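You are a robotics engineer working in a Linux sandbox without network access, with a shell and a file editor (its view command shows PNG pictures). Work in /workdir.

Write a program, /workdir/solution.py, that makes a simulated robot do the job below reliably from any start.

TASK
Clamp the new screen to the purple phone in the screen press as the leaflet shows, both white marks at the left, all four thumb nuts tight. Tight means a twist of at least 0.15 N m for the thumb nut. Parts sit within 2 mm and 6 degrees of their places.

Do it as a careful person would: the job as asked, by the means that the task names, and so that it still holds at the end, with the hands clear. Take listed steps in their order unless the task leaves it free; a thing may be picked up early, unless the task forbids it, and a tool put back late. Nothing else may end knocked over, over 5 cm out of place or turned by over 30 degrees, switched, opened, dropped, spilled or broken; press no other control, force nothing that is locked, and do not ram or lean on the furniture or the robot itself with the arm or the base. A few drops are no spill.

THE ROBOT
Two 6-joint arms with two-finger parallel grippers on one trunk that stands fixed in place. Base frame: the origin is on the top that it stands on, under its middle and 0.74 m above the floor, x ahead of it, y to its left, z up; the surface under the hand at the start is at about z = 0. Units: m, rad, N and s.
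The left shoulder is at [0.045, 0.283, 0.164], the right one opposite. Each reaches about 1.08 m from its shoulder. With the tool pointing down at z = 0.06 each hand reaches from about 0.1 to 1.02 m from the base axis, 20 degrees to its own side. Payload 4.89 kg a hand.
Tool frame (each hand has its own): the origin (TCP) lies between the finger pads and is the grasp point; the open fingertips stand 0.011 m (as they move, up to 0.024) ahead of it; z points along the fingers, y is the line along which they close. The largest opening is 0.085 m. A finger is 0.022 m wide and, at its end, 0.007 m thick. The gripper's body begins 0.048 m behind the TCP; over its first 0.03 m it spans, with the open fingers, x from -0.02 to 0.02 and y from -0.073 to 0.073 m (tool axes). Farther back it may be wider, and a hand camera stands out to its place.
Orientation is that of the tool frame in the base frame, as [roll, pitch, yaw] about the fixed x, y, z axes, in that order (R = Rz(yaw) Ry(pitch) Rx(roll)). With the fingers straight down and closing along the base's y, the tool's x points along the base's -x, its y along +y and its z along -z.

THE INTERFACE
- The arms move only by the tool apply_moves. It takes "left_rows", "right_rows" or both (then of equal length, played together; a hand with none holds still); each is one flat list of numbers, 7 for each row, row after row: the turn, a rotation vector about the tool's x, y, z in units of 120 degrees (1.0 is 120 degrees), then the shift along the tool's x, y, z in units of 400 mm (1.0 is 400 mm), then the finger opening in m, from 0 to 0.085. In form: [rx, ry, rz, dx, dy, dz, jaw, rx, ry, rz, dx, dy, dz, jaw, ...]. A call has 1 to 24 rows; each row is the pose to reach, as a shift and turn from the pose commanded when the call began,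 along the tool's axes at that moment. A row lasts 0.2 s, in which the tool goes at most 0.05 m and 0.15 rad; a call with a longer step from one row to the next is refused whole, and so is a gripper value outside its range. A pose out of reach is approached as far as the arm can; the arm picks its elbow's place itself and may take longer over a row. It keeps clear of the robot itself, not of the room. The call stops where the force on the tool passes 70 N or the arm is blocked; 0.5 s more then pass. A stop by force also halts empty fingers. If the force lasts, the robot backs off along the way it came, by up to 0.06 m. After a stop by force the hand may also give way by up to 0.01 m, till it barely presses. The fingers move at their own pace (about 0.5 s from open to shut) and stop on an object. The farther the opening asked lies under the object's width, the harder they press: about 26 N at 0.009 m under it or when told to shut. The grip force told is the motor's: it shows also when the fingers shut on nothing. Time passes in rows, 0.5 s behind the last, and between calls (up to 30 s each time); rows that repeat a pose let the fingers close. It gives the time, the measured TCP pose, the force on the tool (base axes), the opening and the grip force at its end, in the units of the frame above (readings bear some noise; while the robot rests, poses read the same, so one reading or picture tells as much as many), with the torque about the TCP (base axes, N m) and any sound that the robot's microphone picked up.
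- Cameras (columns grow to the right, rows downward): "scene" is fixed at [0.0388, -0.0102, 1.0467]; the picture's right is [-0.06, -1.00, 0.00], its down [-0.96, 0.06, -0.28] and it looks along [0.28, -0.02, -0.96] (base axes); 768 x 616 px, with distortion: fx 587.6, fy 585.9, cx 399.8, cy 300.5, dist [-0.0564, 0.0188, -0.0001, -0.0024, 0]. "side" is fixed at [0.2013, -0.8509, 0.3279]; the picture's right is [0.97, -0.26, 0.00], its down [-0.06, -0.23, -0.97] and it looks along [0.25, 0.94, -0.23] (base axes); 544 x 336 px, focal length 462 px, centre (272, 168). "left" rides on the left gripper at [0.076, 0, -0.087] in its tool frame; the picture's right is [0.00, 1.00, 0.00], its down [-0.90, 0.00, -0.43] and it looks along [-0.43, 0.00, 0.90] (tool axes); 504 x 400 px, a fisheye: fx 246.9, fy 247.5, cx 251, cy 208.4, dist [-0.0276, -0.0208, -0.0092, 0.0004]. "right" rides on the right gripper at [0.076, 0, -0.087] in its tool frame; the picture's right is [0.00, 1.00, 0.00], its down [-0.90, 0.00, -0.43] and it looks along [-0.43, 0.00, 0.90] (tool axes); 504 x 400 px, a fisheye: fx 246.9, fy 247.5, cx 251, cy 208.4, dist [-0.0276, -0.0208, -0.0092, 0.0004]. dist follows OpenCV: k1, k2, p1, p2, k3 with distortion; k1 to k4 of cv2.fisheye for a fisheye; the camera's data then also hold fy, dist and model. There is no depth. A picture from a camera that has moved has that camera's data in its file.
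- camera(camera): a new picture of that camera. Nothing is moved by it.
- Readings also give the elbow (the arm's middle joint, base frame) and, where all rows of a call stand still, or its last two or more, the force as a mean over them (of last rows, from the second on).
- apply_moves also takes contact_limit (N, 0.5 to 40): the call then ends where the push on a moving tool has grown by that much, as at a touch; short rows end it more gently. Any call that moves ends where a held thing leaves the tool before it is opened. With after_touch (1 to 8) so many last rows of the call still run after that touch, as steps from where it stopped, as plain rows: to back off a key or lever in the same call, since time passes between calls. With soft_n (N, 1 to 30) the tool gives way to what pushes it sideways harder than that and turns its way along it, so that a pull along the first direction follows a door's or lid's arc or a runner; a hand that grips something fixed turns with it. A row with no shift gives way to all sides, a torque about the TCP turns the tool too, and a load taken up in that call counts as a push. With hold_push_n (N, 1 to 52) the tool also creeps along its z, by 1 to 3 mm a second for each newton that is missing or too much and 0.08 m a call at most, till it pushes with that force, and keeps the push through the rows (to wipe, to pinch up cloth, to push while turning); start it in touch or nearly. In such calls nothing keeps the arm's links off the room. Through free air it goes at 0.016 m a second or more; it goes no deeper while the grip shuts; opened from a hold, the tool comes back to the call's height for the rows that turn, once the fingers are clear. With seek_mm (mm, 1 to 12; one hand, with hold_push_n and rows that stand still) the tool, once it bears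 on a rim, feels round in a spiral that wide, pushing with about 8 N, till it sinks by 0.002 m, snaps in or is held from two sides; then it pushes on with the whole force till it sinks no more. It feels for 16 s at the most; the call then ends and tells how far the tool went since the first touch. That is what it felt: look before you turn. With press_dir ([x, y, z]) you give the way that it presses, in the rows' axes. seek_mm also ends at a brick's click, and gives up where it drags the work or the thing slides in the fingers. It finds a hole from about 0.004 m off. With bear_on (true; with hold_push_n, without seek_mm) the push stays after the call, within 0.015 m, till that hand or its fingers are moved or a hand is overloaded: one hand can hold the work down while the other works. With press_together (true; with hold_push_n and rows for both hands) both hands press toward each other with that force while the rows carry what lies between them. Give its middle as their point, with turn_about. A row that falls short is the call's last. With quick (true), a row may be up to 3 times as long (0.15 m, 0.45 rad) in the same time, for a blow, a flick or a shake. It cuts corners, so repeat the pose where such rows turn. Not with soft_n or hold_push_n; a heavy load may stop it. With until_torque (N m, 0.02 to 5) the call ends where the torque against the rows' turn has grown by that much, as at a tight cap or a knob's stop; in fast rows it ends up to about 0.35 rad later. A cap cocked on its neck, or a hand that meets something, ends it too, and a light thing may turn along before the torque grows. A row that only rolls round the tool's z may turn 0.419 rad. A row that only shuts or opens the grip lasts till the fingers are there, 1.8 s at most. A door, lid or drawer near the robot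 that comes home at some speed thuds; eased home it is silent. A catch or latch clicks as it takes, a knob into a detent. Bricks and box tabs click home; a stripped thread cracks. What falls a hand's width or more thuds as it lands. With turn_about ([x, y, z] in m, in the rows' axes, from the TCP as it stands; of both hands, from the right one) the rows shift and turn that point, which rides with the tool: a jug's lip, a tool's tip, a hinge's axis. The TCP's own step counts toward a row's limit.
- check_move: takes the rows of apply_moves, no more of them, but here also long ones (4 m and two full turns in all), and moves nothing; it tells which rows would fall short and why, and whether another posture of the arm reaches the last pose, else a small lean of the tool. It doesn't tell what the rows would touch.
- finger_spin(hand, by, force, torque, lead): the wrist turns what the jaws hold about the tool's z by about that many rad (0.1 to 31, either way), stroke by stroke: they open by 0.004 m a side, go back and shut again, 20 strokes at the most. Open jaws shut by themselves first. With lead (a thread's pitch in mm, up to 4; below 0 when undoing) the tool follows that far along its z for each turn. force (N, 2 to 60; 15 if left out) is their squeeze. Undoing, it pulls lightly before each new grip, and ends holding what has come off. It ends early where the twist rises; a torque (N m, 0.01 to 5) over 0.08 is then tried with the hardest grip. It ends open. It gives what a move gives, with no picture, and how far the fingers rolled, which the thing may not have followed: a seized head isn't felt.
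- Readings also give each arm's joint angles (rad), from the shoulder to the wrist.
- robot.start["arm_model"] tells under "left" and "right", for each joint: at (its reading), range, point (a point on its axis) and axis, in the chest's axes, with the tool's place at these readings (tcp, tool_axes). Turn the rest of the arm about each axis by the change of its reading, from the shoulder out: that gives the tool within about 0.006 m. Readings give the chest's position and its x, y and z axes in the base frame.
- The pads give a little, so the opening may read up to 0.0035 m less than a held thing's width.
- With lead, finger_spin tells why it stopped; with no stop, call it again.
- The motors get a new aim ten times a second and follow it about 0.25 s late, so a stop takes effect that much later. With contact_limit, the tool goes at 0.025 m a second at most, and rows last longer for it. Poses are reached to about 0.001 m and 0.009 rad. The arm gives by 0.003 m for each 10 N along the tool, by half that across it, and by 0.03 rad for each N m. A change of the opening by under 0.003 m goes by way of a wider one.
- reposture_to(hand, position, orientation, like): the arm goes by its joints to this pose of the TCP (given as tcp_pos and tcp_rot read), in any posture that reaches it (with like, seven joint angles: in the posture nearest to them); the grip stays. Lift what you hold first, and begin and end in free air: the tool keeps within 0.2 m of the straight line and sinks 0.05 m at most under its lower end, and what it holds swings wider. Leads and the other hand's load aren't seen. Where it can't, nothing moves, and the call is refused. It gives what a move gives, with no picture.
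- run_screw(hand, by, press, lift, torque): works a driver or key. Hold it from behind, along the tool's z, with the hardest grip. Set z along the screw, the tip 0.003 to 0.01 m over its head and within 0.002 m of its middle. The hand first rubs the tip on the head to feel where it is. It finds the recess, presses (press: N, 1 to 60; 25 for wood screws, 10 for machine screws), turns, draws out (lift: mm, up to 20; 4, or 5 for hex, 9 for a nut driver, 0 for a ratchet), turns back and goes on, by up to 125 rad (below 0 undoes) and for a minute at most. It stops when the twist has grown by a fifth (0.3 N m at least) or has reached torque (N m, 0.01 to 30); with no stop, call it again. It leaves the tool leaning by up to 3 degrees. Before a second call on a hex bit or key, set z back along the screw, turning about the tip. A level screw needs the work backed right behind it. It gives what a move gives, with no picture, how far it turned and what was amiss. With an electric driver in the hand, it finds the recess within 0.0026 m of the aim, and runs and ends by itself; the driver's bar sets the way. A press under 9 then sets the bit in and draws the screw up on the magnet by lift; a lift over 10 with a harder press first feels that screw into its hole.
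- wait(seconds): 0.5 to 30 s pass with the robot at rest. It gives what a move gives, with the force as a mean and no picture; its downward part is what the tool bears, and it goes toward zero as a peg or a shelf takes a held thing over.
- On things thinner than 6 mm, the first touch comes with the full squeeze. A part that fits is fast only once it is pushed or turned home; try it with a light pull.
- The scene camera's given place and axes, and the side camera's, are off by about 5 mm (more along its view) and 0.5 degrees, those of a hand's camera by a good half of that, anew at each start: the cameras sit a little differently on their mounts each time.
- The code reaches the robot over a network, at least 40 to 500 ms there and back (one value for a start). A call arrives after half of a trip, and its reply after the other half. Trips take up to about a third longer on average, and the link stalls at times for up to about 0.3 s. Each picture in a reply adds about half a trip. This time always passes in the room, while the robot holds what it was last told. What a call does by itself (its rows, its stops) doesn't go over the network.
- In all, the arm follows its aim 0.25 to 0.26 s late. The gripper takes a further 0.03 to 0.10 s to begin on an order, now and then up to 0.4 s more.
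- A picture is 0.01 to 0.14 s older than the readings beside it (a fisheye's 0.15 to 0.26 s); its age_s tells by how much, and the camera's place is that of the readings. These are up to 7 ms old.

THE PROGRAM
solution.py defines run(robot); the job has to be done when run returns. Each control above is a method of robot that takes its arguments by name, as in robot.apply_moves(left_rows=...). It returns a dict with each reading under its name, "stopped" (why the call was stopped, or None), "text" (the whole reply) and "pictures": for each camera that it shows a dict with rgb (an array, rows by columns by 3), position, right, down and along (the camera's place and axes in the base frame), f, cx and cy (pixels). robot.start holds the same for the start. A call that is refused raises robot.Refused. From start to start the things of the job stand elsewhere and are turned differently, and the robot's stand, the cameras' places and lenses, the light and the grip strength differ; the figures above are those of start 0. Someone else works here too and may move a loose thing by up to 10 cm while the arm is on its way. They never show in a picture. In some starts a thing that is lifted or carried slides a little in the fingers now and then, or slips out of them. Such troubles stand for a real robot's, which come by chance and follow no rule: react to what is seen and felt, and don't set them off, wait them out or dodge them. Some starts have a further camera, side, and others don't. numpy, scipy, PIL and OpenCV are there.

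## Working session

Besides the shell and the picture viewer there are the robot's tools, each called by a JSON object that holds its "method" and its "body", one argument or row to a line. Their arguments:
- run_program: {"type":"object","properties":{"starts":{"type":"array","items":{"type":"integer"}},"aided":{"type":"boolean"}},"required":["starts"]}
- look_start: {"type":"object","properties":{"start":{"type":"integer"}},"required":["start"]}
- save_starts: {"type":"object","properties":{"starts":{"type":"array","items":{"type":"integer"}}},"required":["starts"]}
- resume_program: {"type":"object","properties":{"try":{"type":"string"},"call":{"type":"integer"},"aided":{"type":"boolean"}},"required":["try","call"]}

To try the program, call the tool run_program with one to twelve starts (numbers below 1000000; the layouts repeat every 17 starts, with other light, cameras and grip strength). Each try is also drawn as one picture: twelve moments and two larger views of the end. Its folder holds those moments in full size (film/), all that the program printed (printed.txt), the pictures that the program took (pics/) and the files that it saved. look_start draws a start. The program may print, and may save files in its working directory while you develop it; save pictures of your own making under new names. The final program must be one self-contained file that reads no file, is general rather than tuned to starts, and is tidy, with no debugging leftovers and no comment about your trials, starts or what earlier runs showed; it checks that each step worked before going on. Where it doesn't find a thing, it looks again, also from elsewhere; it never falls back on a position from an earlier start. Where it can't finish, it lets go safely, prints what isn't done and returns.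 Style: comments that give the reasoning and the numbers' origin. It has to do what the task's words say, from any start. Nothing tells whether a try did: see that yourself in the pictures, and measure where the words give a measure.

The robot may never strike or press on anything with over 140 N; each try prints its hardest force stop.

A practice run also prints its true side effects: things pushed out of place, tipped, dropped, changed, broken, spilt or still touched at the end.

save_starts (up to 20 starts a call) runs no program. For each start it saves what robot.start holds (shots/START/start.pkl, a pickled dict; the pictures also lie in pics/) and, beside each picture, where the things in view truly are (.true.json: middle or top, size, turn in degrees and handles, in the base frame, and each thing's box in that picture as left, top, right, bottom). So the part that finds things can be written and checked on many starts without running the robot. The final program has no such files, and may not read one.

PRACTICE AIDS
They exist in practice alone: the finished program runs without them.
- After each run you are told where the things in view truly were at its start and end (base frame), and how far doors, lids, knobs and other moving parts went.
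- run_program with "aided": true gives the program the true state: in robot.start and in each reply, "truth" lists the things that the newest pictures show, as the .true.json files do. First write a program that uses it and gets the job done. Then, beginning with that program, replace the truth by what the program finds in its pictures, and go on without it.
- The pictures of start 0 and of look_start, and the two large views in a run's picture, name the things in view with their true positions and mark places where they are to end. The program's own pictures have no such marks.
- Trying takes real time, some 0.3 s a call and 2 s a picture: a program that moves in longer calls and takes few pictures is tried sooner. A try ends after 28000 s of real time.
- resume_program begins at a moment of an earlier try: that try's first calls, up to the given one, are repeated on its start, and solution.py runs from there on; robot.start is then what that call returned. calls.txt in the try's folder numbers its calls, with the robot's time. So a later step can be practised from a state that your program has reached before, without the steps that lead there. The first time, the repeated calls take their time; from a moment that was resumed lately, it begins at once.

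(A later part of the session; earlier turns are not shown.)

View /workdir/tmp/a.png

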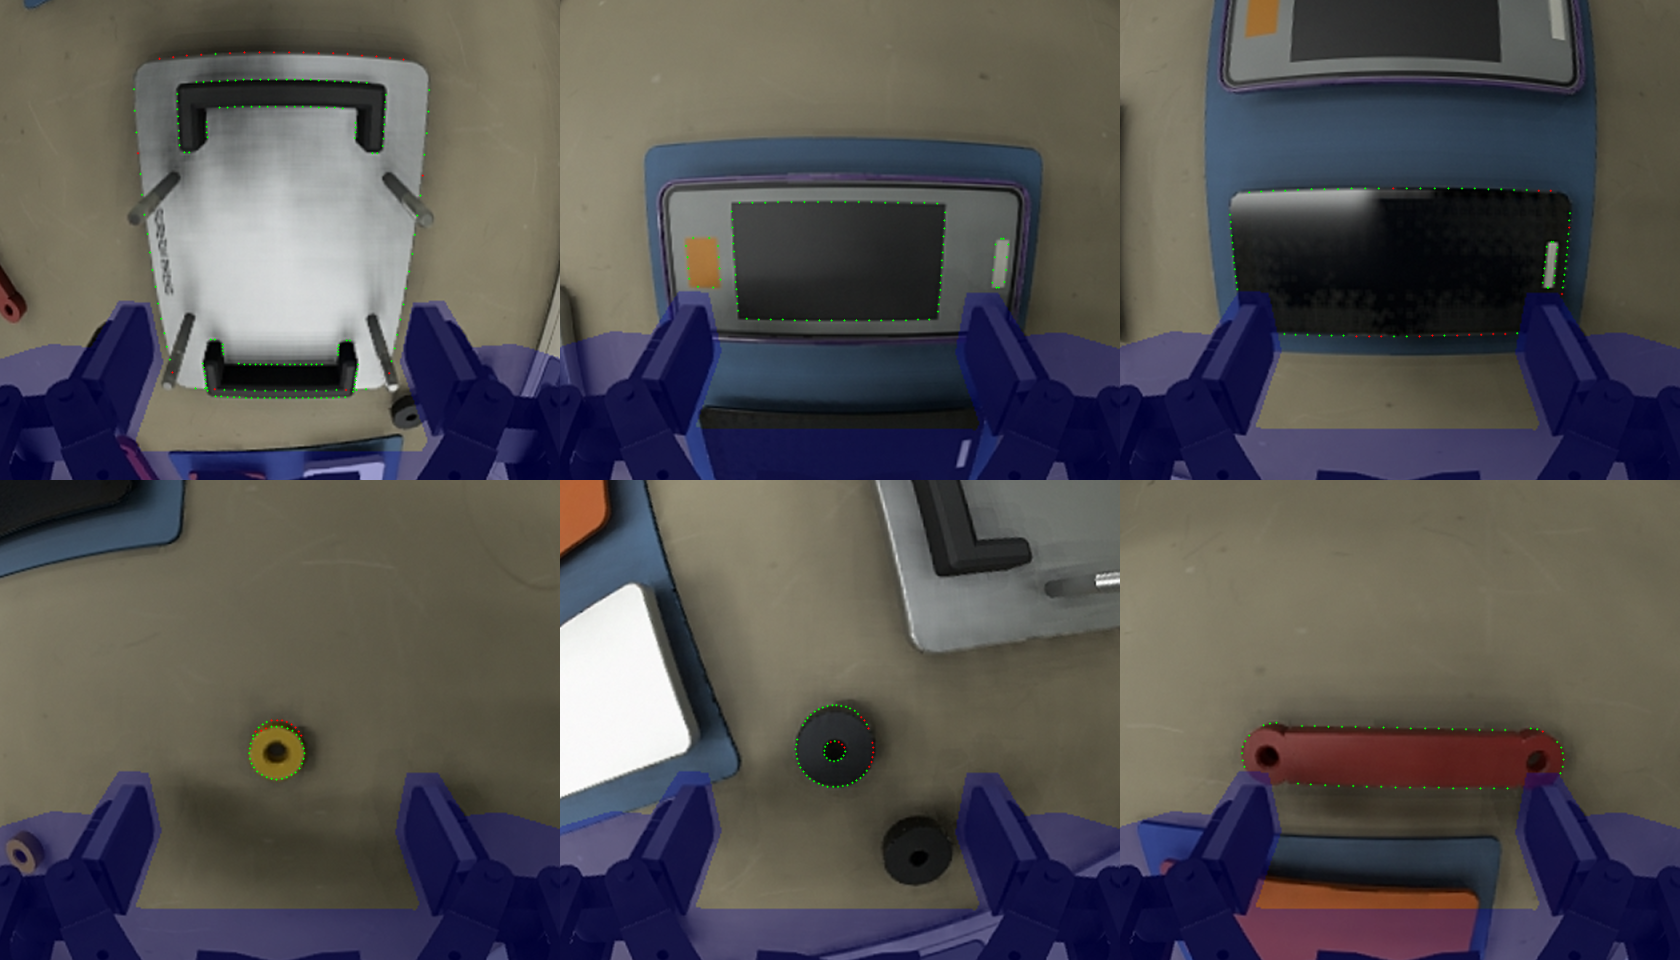

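```bash
cd /workdir; ls; ls src runs; cat src/00_head.py src/05_parts.py src/10_arm.py
```

```text
dev.py
exp_base.py
fit0.py
mont.py
orc.py
pics
runs
shots
solution.py
src
start0
stats.py
tmp
tv.py
runs:
002_start6
003_start0
004_start0
005_start0
008_start16

src:
00_head.py
05_parts.py
10_arm.py
20_vision.py
"""Clamp the new screen to the phone in the screen press."""
import itertools

import cv2
import numpy as np
from scipy.ndimage import map_coordinates
from scipy.sparse.csgraph import dijkstra
from scipy.spatial.transform import Rotation


# --------------------------------------------------------------------------------------
# The kit. Sizes are in metres, measured in close pictures and by touch. A part's frame has
# its origin in the middle of its underside and x along its length.
# --------------------------------------------------------------------------------------
SIZE = {'press': (0.176, 0.124, 0.014), 'mat': (0.180, 0.160, 0.003),
        'phone': (0.132, 0.060, 0.008), 'screen': (0.128, 0.056, 0.002),
        'pad': (0.131, 0.059, 0.004), 'plate': (0.131, 0.059, 0.008),
        'bar': (0.112, 0.018, 0.010), 'buffer': (0.018, 0.018, 0.010),
        'nut': (0.025, 0.025, 0.014)}
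SLABS = ('phone', 'screen', 'pad', 'plate')         # the leaflet's steps 2 to 5
RINGS = ('buffer', 'nut')
COUNT = {'press': 1, 'phone': 1, 'screen': 1, 'pad': 1, 'plate': 1, 'bar': 2, 'buffer': 4, 'nut': 4}
RISER = 0.012                                       # the slabs lie this high over their mats
MAT_OFFSET = 0.235                                  # of each mat from the middle between them

# In the press's frame its label runs along the edge at -y, so the white marks belong at -x.
STUDS = [(x, y) for x in (-0.036, 0.036) for y in (-0.046, 0.046)]
STUD_TOP = 0.064
NEST_INNER, NEST_OUTER, NEST_ARM_END, NEST_TOP = (0.0665, 0.0305), (0.0765, 0.0384), 0.050, 0.032
# Height of each part's underside in the finished stack.
SEAT = {'phone': 0.014, 'screen': 0.022, 'pad': 0.024, 'plate': 0.028, 'bar': 0.036,
        'buffer': 0.046, 'nut': 0.056}

# The leaflet's sheet, from the middle of its lower edge: half width, lean back and height.
LEAFLET_HALF, LEAFLET_DEPTH, LEAFLET_TOP = 0.212, 0.150, 0.270


# --------------------------------------------------------------------------------------
# Geometry
# --------------------------------------------------------------------------------------
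UP = np.array([0.0, 0.0, 1.0])


def wrap(angle, period=2 * np.pi):
    return (angle + period / 2) % period - period / 2


def turn(vector):
    """Rotation matrix of a rotation vector."""
    return cv2.Rodrigues(np.asarray(vector, float))[0]


def turn_of(matrix):
    """Rotation vector of a rotation matrix."""
    return Rotation.from_matrix(matrix).as_rotvec()


class Pose:
    """A place p and axes R (columns) in some frame."""

    def __init__(self, p, R=None):
        self.p = np.array(p, float)
        self.R = np.eye(3) if R is None else R

    @staticmethod
    def flat(x, y, z=0.0, yaw=0.0):
        return Pose([x, y, z], turn(UP * yaw))

    @property
    def yaw(self):
        return np.arctan2(self.R[1, 0], self.R[0, 0])

    def __matmul__(self, other):
        return Pose(self.out(other.p), self.R @ other.R)

    def inverse(self):
        return Pose(-self.R.T @ self.p, self.R.T)

    def out(self, points):
        return np.asarray(points) @ self.R.T + self.p

    def into(self, points):
        return (np.asarray(points) - self.p) @ self.R

    def moved(self, shift):
        return Pose(self.p + shift, self.R)

    def nudged(self, step):
        """Shifted by step[:3] and turned by step[3:], both in its own axes."""
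        return Pose(self.out(step[:3]), self.R @ turn(step[3:]))

    def apart(self, other):
        """Distance on the plan."""
        return np.linalg.norm((self.p - other.p)[:2])


def tool_axes(heading, lean=0.0, roll=0.0):
    """Fingers down, the camera's side (tool x) towards `heading`. A lean about the closing
    line moves the wrist away from the camera's side, a roll towards one finger."""
    c, s = np.cos(heading), np.sin(heading)
    return np.array([[c, s, 0], [s, -c, 0], [0, 0, -1.0]]) @ turn([roll, 0, 0]) @ turn([0, lean, 0])


def tip_reach(opening):
    """How far the fingertips stand ahead of the TCP (measured by touching the bench)."""
    return np.interp(opening, [0.0, 0.018, 0.025, 0.040, 0.056, 0.060, 0.070, 0.085],
                     [0.0239, 0.0242, 0.0240, 0.0225, 0.0198, 0.0189, 0.0160, 0.0107])


# --------------------------------------------------------------------------------------
# The arms as chains of balls
# --------------------------------------------------------------------------------------
# The right arm, from robot.start["arm_model"]; the left one is its mirror image.
ARM_BASE = np.array([0.06, -0.42, 0.164])
UPPER_ARM, FOREARM, SIDE_STEP, WRIST_LINK, HAND_LENGTH = 0.425, 0.392, 0.134, 0.100, 0.242
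# Joint ranges (swing, shoulder, elbow, three of the wrist), a little inside the real ones
# and away from the stretched elbow and the straight wrist, where steering is poor.
JOINT_LOW = np.array([-2.9, -1.60, 0.25, -1.10, 0.45, -2.98])
JOINT_HIGH = np.array([2.9, 1.90, 2.82, 4.70, 2.69, 2.98])


def chain(start, end, radius, count):
    return np.c_[np.linspace(start, end, count), np.full(count, radius)]


# The trunk as the pictures show it: a foot, a bracket and a pole that leans backwards.
TRUNK = np.vstack([[[0, 0, 0.025, 0.053]],
                   chain([-0.10, 0.012, 0.08], [0.064, 0.012, 0.08], 0.02, 9),
                   chain([-0.10, -0.012, 0.08], [0.064, -0.012, 0.08], 0.02, 9),
                   chain([0, 0, 0.10], [-0.17, 0, 0.80], 0.028, 22)])


def hand_balls(opening):
    """Balls (x, y, z, radius) round the gripper and its camera, in the tool frame."""
    tip, half = tip_reach(opening), opening / 2
    finger = np.array([[x, half + y, tip - back, r] for x in (-0.007, 0.0, 0.007)
                       for y, back, r in ((0.0035, 0.004, 0.0045), (0.004, 0.012, 0.005),
                                          (0.006, 0.025, 0.007))]
                      + [[0, half + 0.014, tip - 0.044, 0.016],
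                         [0, 0.047 + 0.11 * opening, -0.066, 0.018],
                         [0, 0.016 + half / 2, -0.050, 0.019]])
    body = [[0, 0, -0.088, 0.042], [0, 0, -0.125, 0.040],
            [0.078, 0, -0.102, 0.030], [0.045, 0, -0.128, 0.022]]
    return np.vstack([finger, finger * [1, -1, 1, 1], body])


class Linkage:
    """One arm's kinematics in the posture that it starts in. A configuration is (swing,
    reach and height of the wrist, the wrist's pitch, bend and roll): straight lines between
    configurations go round the arm's own base and keep an upright tool upright."""
    FOOT, UPPER, OUTER = slice(0, 3), slice(0, 19), slice(26, None)     # of the balls

    def __init__(self, side):
        self.mirror = np.array([1.0, 1.0 if side == 'right' else -1.0, 1.0])
        self.base = ARM_BASE * self.mirror

    def config(self, pose):
        """The configuration for a tool pose; NaN where the wrist can't get there."""
        x, z = pose.R[:, 0] * self.mirror, pose.R[:, 2] * self.mirror
        wrist = pose.p * self.mirror - HAND_LENGTH * z - ARM_BASE
        distance = np.hypot(wrist[0], wrist[1])
        if distance < SIDE_STEP + 0.01:
            return np.full(6, np.nan)
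        swing = wrap(np.arctan2(wrist[1], wrist[0]) - np.arcsin(SIDE_STEP / distance))
        ahead = np.array([np.cos(swing), np.sin(swing), 0])
        pitch = np.arctan2(-z @ ahead, -z[2])
        link = np.cos(pitch) * ahead - np.sin(pitch) * UP
        wrist = wrist - WRIST_LINK * link
        return np.array([swing, wrist @ ahead, wrist[2], pitch, np.arccos(z @ np.cross(UP, ahead)),
                         np.arctan2(-x @ np.cross(z, link), -x @ link)])

    def _frames(self, configs):
        swing, reach, height, pitch, bend, roll = np.atleast_2d(configs).T[:, :, None]
        ahead = np.cos(swing) * [1, 0, 0] + np.sin(swing) * [0, 1, 0]
        side = np.cross(UP, ahead)
        link = np.cos(pitch) * ahead - np.sin(pitch) * UP
        z = np.cos(bend) * side - np.sin(bend) * (np.sin(pitch) * ahead + np.cos(pitch) * UP)
        x = -np.cos(roll) * link - np.sin(roll) * np.cross(z, link)
        wrist = ARM_BASE + reach * ahead + height * UP
        tcp = wrist + SIDE_STEP * side + WRIST_LINK * link + HAND_LENGTH * z
        x, z = x * self.mirror, z * self.mirror
        return ahead, side, link, wrist, tcp * self.mirror, np.stack([x, np.cross(z, x), z], -1)

    def pose(self, config):
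        tcp, axes = self._frames(config)[-2:]
        return Pose(tcp[0], axes[0])

    def joints(self, configs):
        swing, reach, height, pitch, bend, roll = np.atleast_2d(configs).T
        elbow = np.arccos(np.clip((reach ** 2 + height ** 2 - UPPER_ARM ** 2 - FOREARM ** 2)
                                  / (2 * UPPER_ARM * FOREARM), -1, 1))
        shoulder = np.arctan2(reach, height) - np.arctan2(
            FOREARM * np.sin(elbow), UPPER_ARM + FOREARM * np.cos(elbow))
        return np.stack([swing, shoulder, elbow, shoulder + elbow - pitch, bend, roll], -1)

    def in_range(self, configs):
        joints = self.joints(configs)
        return np.all((joints > JOINT_LOW) & (joints < JOINT_HIGH), axis=1)

    def balls(self, configs, carried):
        """Centres (configuration, ball, 3) and radii of the arm's links, followed by those of
        `carried`, balls in the tool frame. The radii are the housings' in the pictures."""
        ahead, side, link, wrist, tcp, axes = self._frames(configs)
        shoulder = self.joints(configs)[:, 1:2]
        base = ARM_BASE + 0 * ahead
        elbow = base + UPPER_ARM * (np.sin(shoulder) * ahead + np.cos(shoulder) * UP)
        outer = wrist + SIDE_STEP * side
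        links = [(base - 0.13 * UP, base, 0.065, 3),
                 (base + 0.06 * side, base + 0.155 * side, 0.062, 3),
                 (base + 0.138 * side, elbow + 0.138 * side, 0.052, 10),
                 (elbow + 0.155 * side, elbow + 0.01 * side, 0.062, 3),
                 (elbow + 0.007 * side, wrist + 0.007 * side, 0.044, 10),
                 (wrist - 0.015 * side, outer, 0.043, 4),
                 (outer - 0.015 * link, outer + WRIST_LINK * link, 0.043, 3)]
        centres = [np.linspace(a, b, n, axis=1) * self.mirror for a, b, _, n in links]
        carried = np.vstack([chain([0, 0, -0.257], [0, 0, -0.165], 0.043, 4), carried])
        centres.append(tcp[:, None] + carried[:, :3] @ axes.transpose(0, 2, 1))
        radii = [np.full(n, r) for _, _, r, n in links] + [carried[:, 3]]
        return np.concatenate(centres, 1), np.concatenate(radii)


def ball_gap(centres, radii, others, other_radii):
    """Per configuration, the least gap between two sets of balls."""
    square = ((centres ** 2).sum(-1)[..., None] + (others ** 2).sum(-1)[..., None, :]
              - 2 * centres @ np.swapaxes(others, -1, -2))
    return (np.sqrt(np.maximum(square, 0)) - radii[:, None] - other_radii).min((1, 2))
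```

```bash
cd /workdir; cat src/20_vision.py
```

```text
# --------------------------------------------------------------------------------------
# Pictures
# --------------------------------------------------------------------------------------
def ramp(value, low, high):
    return np.clip((value - low) / (high - low), 0, 1)


def corners(xs, ys, zs):
    return np.array(list(itertools.product(xs, ys, zs)), float)


BALL_SKIN = corners(*[(-1, 0, 1)] * 3)
BALL_SKIN = 1.1 * BALL_SKIN / np.maximum(np.linalg.norm(BALL_SKIN, axis=1, keepdims=True), 1)


def finger_solids(opening):
    """Convex pieces, in the tool frame, that cover the gripper as its own camera sees it."""
    tip, half = tip_reach(opening), opening / 2
    pad = corners((-0.012, 0.012), (half - 0.0015, half + 0.009), (tip + 0.0015, tip - 0.040))
    outer = np.vstack([corners((-0.015, 0.015), (half + 0.002, half + 0.020), [tip - 0.026]),
                       corners((-0.020, 0.020), (half, half + 0.034), [tip - 0.046]),
                       corners((-0.020, 0.020), (0.030, 0.072), [-0.085])])
    inner = np.vstack([corners((-0.021, 0.021), (half + 0.001, half + 0.016), [tip - 0.040]),
                       corners((-0.021, 0.021), (0.002, 0.025), [-0.080])])
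    pieces = [piece * [1, side, 1] for piece in (pad, outer, inner) for side in (1, -1)]
    return pieces + [corners((-0.02, 0.034), (-0.04, 0.04), (-0.064, -0.09))]


class View:
    """A picture with its camera. A hand's camera is placed by the tool's pose and the arm's
    mount, so the view gains from a later calibration of that mount."""

    def __init__(self, picture, arm=None, tool=None):
        self.lens, self.arm, self.tool = picture, arm, tool
        self.rgb = np.asarray(picture['rgb'], np.float32)
        self.smooth = cv2.GaussianBlur(self.rgb, (0, 0), 0.7)
        self.given = Pose(picture['position'], np.array([picture[k] for k in ('right', 'down', 'along')]).T)
        self.hidden = np.zeros(self.rgb.shape[:2], np.uint8)
        if picture.get('model') == 'fisheye':
            # The picture is a disc; its black corners are the dark areas that reach the frame's.
            _, labels = cv2.connectedComponents((self.smooth.max(2) < 14).astype(np.uint8))
            rim = np.isin(labels, [k for k in labels[[0, 0, -1, -1], [0, -1, 0, -1]] if k])
            rows, columns = np.indices(rim.shape)
            rim &= np.hypot(columns - picture['cx'], rows - picture['cy']) > 0.45 * rim.shape[1]
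            self.hidden = cv2.dilate(rim.astype(np.uint8), np.ones((9, 9), np.uint8))
        self.tone = None

    @property
    def pose(self):
        return self.tool @ self.arm.mount if self.arm else self.given

    def pixels(self, local):
        """Pixels of points given in the camera's frame; far outside where out of sight."""
        lens = self.lens
        x, y, z = np.moveaxis(local, -1, 0)
        k = lens.get('dist', np.zeros(5))
        if lens.get('model') == 'fisheye':
            radius = np.hypot(x, y) + 1e-12
            angle = np.arctan2(radius, z)
            bent = angle * np.polyval([k[3], k[2], k[1], k[0], 1], np.minimum(angle, 1.25) ** 2)
            u, v = x * bent / radius, y * bent / radius
        else:
            x, y = x / np.maximum(z, 0.01), y / np.maximum(z, 0.01)
            square = np.minimum(x * x + y * y, 2.5)
            gain = np.polyval([k[4], k[1], k[0], 1], square)
            u = x * gain + np.clip(2 * k[2] * x * y + k[3] * (square + 2 * x * x), -0.1, 0.1)
            v = y * gain + np.clip(k[2] * (square + 2 * y * y) + 2 * k[3] * x * y, -0.1, 0.1)
        return np.stack([lens['f'] * u + lens['cx'], lens.get('fy', lens['f']) * v + lens['cy']], -1)

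    def project(self, points):
        return self.pixels(self.pose.into(points))

    def shows(self, pixels, hidden=None):
        hidden = self.hidden if hidden is None else hidden
        limit = np.array(hidden.shape[::-1]) - 2
        safe = np.clip(pixels, 1, limit)
        spot = np.rint(safe).astype(int)
        return np.all(safe == pixels, -1) & (hidden[spot[..., 1], spot[..., 0]] == 0)

    def masked(self, solids, hidden=None):
        """The mask of hidden pixels with those behind these convex solids added."""
        hidden = (self.hidden if hidden is None else hidden).copy()
        for solid in solids:
            local = self.pose.into(solid)
            if local[:, 2].max() > 0.02:
                if len(solid) < 20:                 # long edges bend in a fisheye
                    local = np.linspace(local[:, None], local[None], 5).reshape(-1, 3)
                outline = np.clip(self.pixels(local), -4000, 4000).astype(np.int32)
                cv2.fillConvexPoly(hidden, cv2.convexHull(outline), 1)
        return hidden

    def balance(self):
        """Express colours as log ratios (red/green, blue/green, green) against the bench's
        beige, which takes out each camera's exposure and colour cast."""
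        log = np.log(self.smooth + 8)
        tone = np.dstack([log[..., 0] - log[..., 1], log[..., 2] - log[..., 1], log[..., 1]])
        below = self.pose.p[:2] if self.arm else (0.3, 0.1)
        span = np.linspace(-0.3, 0.3, 70)
        spots = self.project(corners(np.clip(below[0] + span, 0.05, 0.5), below[1] + span, [0]))
        spots = np.rint(spots[self.shows(spots)]).astype(int)
        sample = tone[spots[:, 1], spots[:, 0]]
        warmth = sample[:, 0] - sample[:, 1]
        sample = sample[(warmth > 0.08) & (warmth < 0.55) & (sample[:, 0] < 0.25)]
        if len(sample) > 50:
            self.tone = tone - np.median(sample, 0).astype(np.float32)
        return self.tone is not None

    def sample(self, points, hidden=None):
        """Colours at points (rows, columns, 3), and where they are in sight."""
        spots = self.project(points).astype(np.float32)
        seen = self.shows(spots, hidden)
        spots = np.clip(spots, -1, 5000)
        return cv2.remap(self.tone, spots[..., 0], spots[..., 1], cv2.INTER_LINEAR), seen

    def patch(self, frame, x, y, z):
        """Colours in sight on a rectangle given in a frame by its ranges of x and y."""
        tone, seen = self.sample(frame.out(corners(np.linspace(*x, 9), np.linspace(*y, 9), [z]))[None])
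        return tone[seen]


def colour_maps(tone):
    """How far each colour is that of a part. Against the bench, (red/green, blue/green) is
    (0.7, 0.1) on a bar, (0.53, -0.39) on the pad, (0.13, -0.9) on a buffer, (-0.29, 0.38) on
    a mat and (-0.06, 0.16) on anything grey, however bright."""
    a, b, light = np.moveaxis(tone, -1, 0)
    blue = ramp(b - a, 0.42, 0.55) * ramp(light, -1.2, -0.9)
    dark = ramp(-light, 0.45, 0.85) * ramp(-a, -0.25, -0.12) * ramp(b, -0.25, -0.1) * (1 - blue)
    grey = np.maximum(ramp(b - a, 0.07, 0.15) * (1 - blue), dark)
    return {'red': ramp(a, 0.17, 0.33) * ramp(b, -0.22, -0.1), 'blue': blue, 'dark': dark, 'grey': grey,
            'orange': ramp(a, 0.25, 0.4) * ramp(-b, 0.1, 0.22),
            'yellow': ramp(-b, 0.15, 0.35) * ramp(-a, -0.4, -0.28),
            'dull': grey * ramp(-light, 0.05, 0.35)}


# --------------------------------------------------------------------------------------
# Finding parts: their shapes are matched to colour maps of the bench as seen from above
# --------------------------------------------------------------------------------------
def outside(x, y, kind):
    """Distance from a part's outline on the plan, negative within it."""
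    length, width, _ = SIZE[kind]
    radius = width / 2 if kind in RINGS + ('bar',) else 0.006
    dx, dy = np.abs(x) - length / 2 + radius, np.abs(y) - width / 2 + radius
    return np.hypot(np.maximum(dx, 0), np.maximum(dy, 0)) + np.minimum(np.maximum(dx, dy), 0) - radius


def pattern(kind, x, y):
    """Regions (colour, weight, where) whose weighted mean colours add up to 1 on the part."""
    if kind == 'mats':
        edge = outside(x, np.abs(y) - MAT_OFFSET, 'mat')
        return [('blue', 1, (edge < -0.001) & (edge > -0.009)), ('blue', -1, (edge > 0.002) & (edge < 0.012))]
    edge = outside(x, y, kind)
    if kind == 'press':
        nest = np.maximum(np.abs(x) - NEST_OUTER[0], np.abs(y) - NEST_OUTER[1])
        walls = (nest < 0) & (nest > -0.009) & (np.abs(x) > NEST_ARM_END)
        return [('dark', 0.7, walls), ('dark', -0.5, (edge < -0.003) & (nest > 0.005)),
                ('grey', 0.3, (edge < -0.003) & (nest > 0.003)), ('grey', -0.3, (edge > 0.008) & (edge < 0.016))]
    colour = {'pad': 'orange', 'bar': 'red', 'buffer': 'yellow', 'nut': 'dull'}.get(kind, 'grey')
    if kind in RINGS:
        return [(colour, 1, (edge < -0.0005) & (np.hypot(x, y) > 0.004)),
                (colour, -1.5, (edge > 0.005) & (edge < 0.011))]
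    return [(colour, 0.5, edge < -0.002), (colour, 0.5, (edge < -0.001) & (edge > -0.007)),
            (colour, -1, (edge > 0.002) & (edge < 0.009))]


def match(view, kind, xs, ys, foot, hidden=None, least=0.5):
    """(score, pose) of the places within the ranges xs, ys where a part that stands at the
    height `foot` fits the view, best first. A half-hidden one scores less."""
    fine = xs[1] - xs[0] < 0.4
    step = 0.004 if kind == 'mats' else 0.001 if fine and kind in RINGS else 0.002
    half = {'mats': 0.34, 'press': 0.125}.get(kind) or np.hypot(*SIZE[kind][:2]) / 2 + 0.012
    height = {'mats': 0.002, 'press': 0.023}.get(kind) or SIZE[kind][2] * 0.8
    gx, gy = np.arange(xs[0] - half, xs[1] + half, step), np.arange(ys[0] - half, ys[1] + half, step)
    grid = np.stack(np.meshgrid(gx, gy, [foot + height], indexing='ij'), -1)[:, :, 0]
    tone, seen = view.sample(grid, hidden)
    seen = seen.astype(np.float32)
    maps = colour_maps(tone)
    offsets = np.arange(-round(half / step), round(half / step) + 1) * step
    u, v = np.meshgrid(offsets, offsets, indexing='ij')
    yaws = {'mats': np.radians(np.arange(-9, 10, 3)), 'buffer': [0.0], 'nut': [0.0]}.get(
        kind, np.radians(np.arange(0, 180, 5 if fine else 7.5)))
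    best, best_yaw = np.zeros_like(seen), np.zeros_like(seen)
    for yaw in yaws:
        score, sight = 0, 1
        for colour, weight, where in pattern(kind, u * np.cos(yaw) + v * np.sin(yaw),
                                             v * np.cos(yaw) - u * np.sin(yaw)):
            kernel = (where / where.sum()).astype(np.float32)
            share, total = [cv2.filter2D(layer, -1, kernel, borderType=cv2.BORDER_CONSTANT)
                            for layer in (seen, maps[colour] * seen)]
            score = score + weight * total / np.maximum(share, 0.1)
            sight = np.minimum(sight, share)
        score = score * (0.5 + 0.5 * sight) * (sight > 0.3)
        best_yaw[score > best] = yaw
        best = np.maximum(best, score)
    best[(gx < xs[0]) | (gx > xs[1])] = 0
    best[:, (gy < ys[0]) | (gy > ys[1])] = 0
    found = []
    while best.max() > least and len(found) < 12:
        i, j = np.unravel_index(best.argmax(), best.shape)
        pose = Pose.flat(gx[i], gy[j], foot, best_yaw[i, j])
        found.append((float(best[i, j]), pose))
        if kind == 'mats':
            break
        local = pose.into(grid)
        best[outside(local[..., 0], local[..., 1], kind) < 0.4 * SIZE[kind][1]] = 0
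    return found


def mark_contrast(view, pose, kind):
    """How much brighter than its surroundings the white mark is, taken at -x, for the pose
    as it is and turned end for end."""
    contrasts = []
    for frame in (pose, pose @ Pose.flat(0, 0, 0, np.pi)):
        top = SIZE[kind][2]
        mark = view.patch(frame, (-0.060, -0.053), (-0.006, 0.006), top)
        beside = view.patch(frame, (-0.049, -0.042), (-0.012, 0.012), top)
        enough = min(len(mark), len(beside)) > 20
        contrasts.append(np.percentile(mark[:, 2], 70) - np.median(beside[:, 2]) if enough else 0.0)
    return contrasts


def tell_slab(view, pose):
    """Which of the three grey slabs this is, and its pose with any white mark at -x. The
    phone has an orange plug opposite its mark; the screen is black unless it glares."""
    turned = pose @ Pose.flat(0, 0, 0, np.pi)
    plugs = [view.patch(frame, (0.044, 0.055), (-0.007, 0.007), 0.006) for frame in (pose, turned)]
    warmth = [np.percentile(p[:, 0] - p[:, 1], 70) if len(p) > 20 else 0.0 for p in plugs]
    if max(warmth) > 0.2:
        return 'phone', pose if warmth[0] > warmth[1] else turned
    marks = mark_contrast(view, pose, 'screen')
    middle = view.patch(pose, (-0.028, 0.028), (-0.015, 0.015), 0.004)
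    flanks = np.vstack([view.patch(frame, (0.039, 0.050), (-0.02, 0.02), 0.004) for frame in (pose, turned)])
    if min(len(middle), len(flanks)) < 20:
        return 'plate', pose
    middle, flanks = np.median(middle[:, 2]), np.median(flanks[:, 2])
    if flanks > -0.6 and flanks - middle > 0.5 and max(marks) < 0.6:
        return 'phone', pose if marks[0] > marks[1] else turned
    if max(marks) > 0.4 or min(middle, flanks) < -0.9:
        return 'screen', pose if marks[0] > marks[1] else turned
    return 'plate', pose


def label_contrast(view, press):
    """Print on the press's edge at -y less that on its edge at +y: the lettering makes the
    brightness along its line vary where bare metal's doesn't."""
    busy = []
    for side in (-1, 1):
        line = press.out(corners(np.linspace(-0.022, 0.022, 60), side * np.array([0.054, 0.055, 0.056]), [0.014]))
        beside = line + press.R[:, 1] * side * -0.006
        (on, seen), (off, seen_too) = view.sample(line[None]), view.sample(beside[None])
        if (seen & seen_too).mean() < 0.7:
            return 0.0
        busy.append(np.median((off - on)[seen & seen_too][:, 2]))
    return busy[0] - busy[1]


def find_leaflet(views, bench):
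    """The leaflet's foot: the pose at which the sheet's lower and side edges best divide pale
    paper from the bench. It stands somewhere behind the mats."""
    slope = np.array([LEAFLET_DEPTH, 0, LEAFLET_TOP]) / np.hypot(LEAFLET_DEPTH, LEAFLET_TOP)
    along = np.outer(np.linspace(-0.19, 0.19, 16), [0, 1, 0])
    rise = np.outer(np.linspace(0.02, 0.12, 5), slope)
    paper = np.vstack([along + 0.014 * slope] + [rise + [0, s * (LEAFLET_HALF - 0.007), 0] for s in (1, -1)])
    bare = np.vstack([along - [0.010, 0, 0]] + [rise + [0, s * (LEAFLET_HALF + 0.007), 0] for s in (1, -1)])
    best = np.array([bench.p[0] + 0.2, bench.p[1], 0.0])
    for spans, counts in (((0.09, 0.15, 0.35), (19, 31, 15)), ((0.012, 0.016, 0.05), (9, 9, 9))):
        trials = best + corners(*[np.linspace(-s, s, n) for s, n in zip(spans, counts)])
        cos, sin = np.cos(trials[:, 2:]), np.sin(trials[:, 2:])
        total, count = 0, 0
        for view in views:
            pale, seen = [], True
            for points in (paper, bare):
                x, y, z = points.T
                tone, shown = view.sample(np.stack([trials[:, :1] + cos * x - sin * y,
                                                    trials[:, 1:2] + sin * x + cos * y, z + 0 * cos], -1))
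                pale.append(np.clip(tone[..., 1] - tone[..., 0], -0.05, 0.15) + 0.3 * np.clip(tone[..., 2], -0.4, 0.3))
                seen = seen & shown
            total = total + (np.clip(pale[0] - pale[1], -0.1, 0.2) * seen).sum(1)
            count = count + seen.sum(1)
        score = total / np.maximum(count, 0.7 * np.max(count) + 1)
        best = trials[score.argmax()]
    return Pose.flat(best[0], best[1], 0, best[2]) if score.max() > 0.07 else None


# --------------------------------------------------------------------------------------
# Measuring parts: their edges are fitted to the picture's, to a fraction of a pixel
# --------------------------------------------------------------------------------------
# Mixes of red, green and blue that rise on leaving a region of that colour. ANY takes a
# change of whatever kind, for surfaces that mirror the light.
DARK, BRIGHT, ANY = (0.33, 0.33, 0.33), (-0.33, -0.33, -0.33), (0, 0, 0)
RED, YELLOW, ORANGE = (-0.8, 0.8, 0), (-0.4, -0.4, 0.8), (-0.7, 0, 0.7)


def side(start, end, count):
    """Points and outward normals along a side of an outline that runs anticlockwise."""
    dx, dy = np.subtract(end, start) / np.linalg.norm(np.subtract(end, start))
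    return np.c_[np.linspace(start, end, count), np.tile([dy, -dx], (count, 1))]


def rectangle(length, width, trim, spacing, x=0.0):
    a, b = length / 2, width / 2
    long = side((trim - a, -b), (a - trim, -b), max(2, round(length / spacing / 1.5)))
    short = side((a, trim - b), (a, b - trim), max(2, round(width / spacing)))
    return np.vstack([long, short, -long, -short]) + [x, 0, 0, 0]


def circle(radius, count, x=0.0, span=(0, 2 * np.pi)):
    angles = np.linspace(*span, count, endpoint=False)
    normals = np.c_[np.cos(angles), np.sin(angles)]
    return np.c_[normals * radius + [x, 0], normals]


def edges_of(kind, eye):
    """Rows (x, y, z, normal x, normal y, colour mix) of the edges that show from `eye`, all
    in the part's frame."""
    def edge(outline, top, mix, foot=None):
        # Where a wall faces the camera, its outline against the background is its foot.
        facing = ((eye[:2] - outline[:, :2]) * outline[:, 2:]).sum(1) > 0
        z = np.where(facing, top if foot is None else foot, top)
        return np.c_[outline[:, :2], z, outline[:, 2:], np.tile(mix, (len(z), 1))]

    if kind in ('press', 'filled press'):
        (xi, yi), (xo, yo), end = NEST_INNER, NEST_OUTER, NEST_ARM_END
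        half = [side((xo, 0.002), (xo, yo - 0.004), 11), side((xo - 0.004, yo), (end + 0.003, yo), 8),
                side((end, yo - 0.002), (end, yi + 0.004), 2)]
        if kind == 'press':
            half += [side((xi, yi - 0.008), (xi, 0.002), 8), side((end + 0.003, yi), (xi - 0.007, yi), 4)]
        walls = np.vstack([np.vstack(half) * [sx, sy, sx, sy] for sx in (1, -1) for sy in (1, -1)])
        base = edge(rectangle(0.176, 0.124, 0.012, 0.007), 0.0133, ANY, 0)
        # The walls' upper edges are bevelled by 2 mm.
        return np.vstack([edge(walls, NEST_TOP - 0.002, DARK, 0.014), base[base[:, 2] > 0]])
    length, width, top = SIZE[kind]
    if kind == 'phone':                             # battery, mark and plug are flat prints
        return np.vstack([edge(rectangle(0.0716, 0.0415, 0.003, 0.003, 0.002), top, DARK),
                          edge(rectangle(0.005, 0.018, 0.002, 0.004, -0.056), top, BRIGHT),
                          edge(rectangle(0.012, 0.018, 0.003, 0.004, 0.0495), top, ORANGE)])
    if kind in SLABS:
        rim = edge(rectangle(length, width, 0.008, 0.0035), top - 0.0003, ORANGE if kind == 'pad' else ANY, 0.0003)
        mark = edge(rectangle(0.0045, 0.018, 0.002, 0.003, -0.0572), top, BRIGHT)
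        return np.vstack([rim, mark]) if kind == 'screen' else rim
    if kind == 'bar':
        flank, cap = side((-0.036, -0.009), (0.036, -0.009), 16), circle(0.010, 14, 0.046, (-1.6, 1.85))
        return edge(np.vstack([flank, cap, -flank, -cap]), top, RED, 0)
    if kind == 'buffer':
        return np.vstack([edge(circle(0.009, 32), top, YELLOW, 0), edge(circle(0.009, 32), top, YELLOW)])
    return np.vstack([edge(circle(0.0123, 48), top - 0.0005, DARK, 0.0005), edge(circle(0.0033, 16), top, DARK)])


def edge_offsets(view, local, rows, hidden, reach):
    """For edge rows of a part at `local` (its pose in the camera's frame): their pixels, their
    outward directions, how far outward the picture's edges lie (NaN: none), and which show."""
    points, normals = rows[:, :3], np.c_[rows[:, 3:5], np.zeros(len(rows))]
    spots, ahead, beyond = [view.pixels(local.out(points + 0.001 * d)) for d in (0, np.cross(UP, normals), normals)]
    across = (ahead - spots)[:, ::-1] * [1, -1]
    across *= (np.sign(((beyond - spots) * across).sum(1)) / (np.linalg.norm(across, axis=1) + 1e-9))[:, None]
    steps = np.arange(-reach - 1, reach + 1.01, 0.25)
    line = spots[:, None] + steps[:, None] * across[:, None]
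    profile = np.stack([map_coordinates(view.smooth[..., c], (line[..., 1], line[..., 0]), order=1, mode='nearest')
                        for c in range(3)], -1)
    change, steps, line = profile[:, 6:] - profile[:, :-6], steps[3:-3], line[:, 3:-3]
    mix = rows[:, None, 5:]
    strength = np.where(mix.any(-1), (change * mix).sum(-1), np.linalg.norm(change, axis=-1) * 0.58)
    # Only peaks count, and of two the nearer unless the other is much stronger.
    peaks = np.zeros_like(strength)
    middle = strength[:, 1:-1]
    peaks[:, 1:-1] = middle * ((middle >= strength[:, :-2]) & (middle > strength[:, 2:]))
    peaks *= view.shows(line, hidden)
    k = np.clip((peaks * np.exp(-0.8 * (steps / reach) ** 2)).argmax(1), 1, len(steps) - 2)
    n = np.arange(len(k))
    before, at, after = strength[n, k - 1], peaks[n, k], strength[n, k + 1]
    offsets = steps[k] + 0.125 * (before - after) / np.minimum(before - 2 * at + after, -1e-6)
    shown = view.shows(spots, hidden)
    return spots, across, np.where(shown & (at > 5), offsets, np.nan), shown


def fit_edges(kind, views, place, spread, masks=None, reaches=(8, 5, 3, 2, 2)):
    """Robust least squares for numbers x with the prior 0 +- spread, where place(view, x) is
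    the part's pose in that view's camera frame. Gives x, the share of the edges in sight that
    agree within a pixel, and the uncertainty of x."""
    spread = np.asarray(spread, float)
    x = np.zeros(len(spread))
    for reach in reaches:
        slopes, misses, in_sight = [], [], 0
        for view, hidden in zip(views, masks or [None] * len(views)):
            local = place(view, x)
            rows = edges_of(kind, local.inverse().p)
            spots, across, offsets, shown = edge_offsets(view, local, rows, hidden, reach)
            moves = [((view.pixels(place(view, x + d).out(rows[:, :3])) - spots) * across).sum(1) / 1e-5
                     for d in 1e-5 * np.eye(len(x))]
            found = np.isfinite(offsets)
            slopes.append(np.array(moves).T[found])
            misses.append(offsets[found])
            in_sight += shown.sum()
        slopes, misses = np.vstack(slopes), np.concatenate(misses)
        if len(misses) < 8:
            return x, 0.0, spread
        change = np.zeros(len(x))
        for scale in np.geomspace(reach, max(0.5, reach / 5), 6):
            weights = 1 / (1 + ((misses - slopes @ change) / scale) ** 2) ** 2
            normal = (slopes.T * weights) @ slopes + np.diag(spread ** -2)
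            change = np.linalg.solve(normal, (slopes.T * weights) @ misses - x / spread ** 2)
        x = x + change
    return x, (np.abs(misses - slopes @ change) < 1).sum() / in_sight, np.sqrt(np.diag(np.linalg.inv(normal)))


LYING = (0.01, 0.01, 1e-5, 1e-5, 1e-5, 0.2)         # free to shift and turn on the plan only


def measure(view, kind, guess, spread=LYING, hidden=None, reaches=(8, 5, 3, 2, 2)):
    """A part's pose near a guess, the share of its edges that agree, and its uncertainty."""
    if kind in RINGS:                               # a ring's turn about its axis means nothing
        spread = tuple(spread[:5]) + (1e-5,)
    start = view.pose.inverse() @ guess
    x, share, doubt = fit_edges(kind, [view], lambda _, x: start.nudged(x), spread, [hidden], reaches)
    return guess.nudged(x), share, doubt


def calibrate(arm, views, press, kind):
    """Correct the mount of an arm's camera, which is off by some 3 mm and 0.3 degrees, so that
    views from different sides agree on the press. Gives the press's pose and the edges' share."""
    def place(view, x):
        return (view.tool @ arm.mount.nudged(x[6:])).inverse() @ press.nudged(x[:6])

    x, share, _ = fit_edges(kind, views, place, LYING + (0.004,) * 3 + (0.008,) * 3,
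                            reaches=(14, 10, 6, 4, 3, 2, 2))
    if share > 0.5:
        arm.mount = arm.mount.nudged(x[6:])
    return press.nudged(x[:6]), share
```

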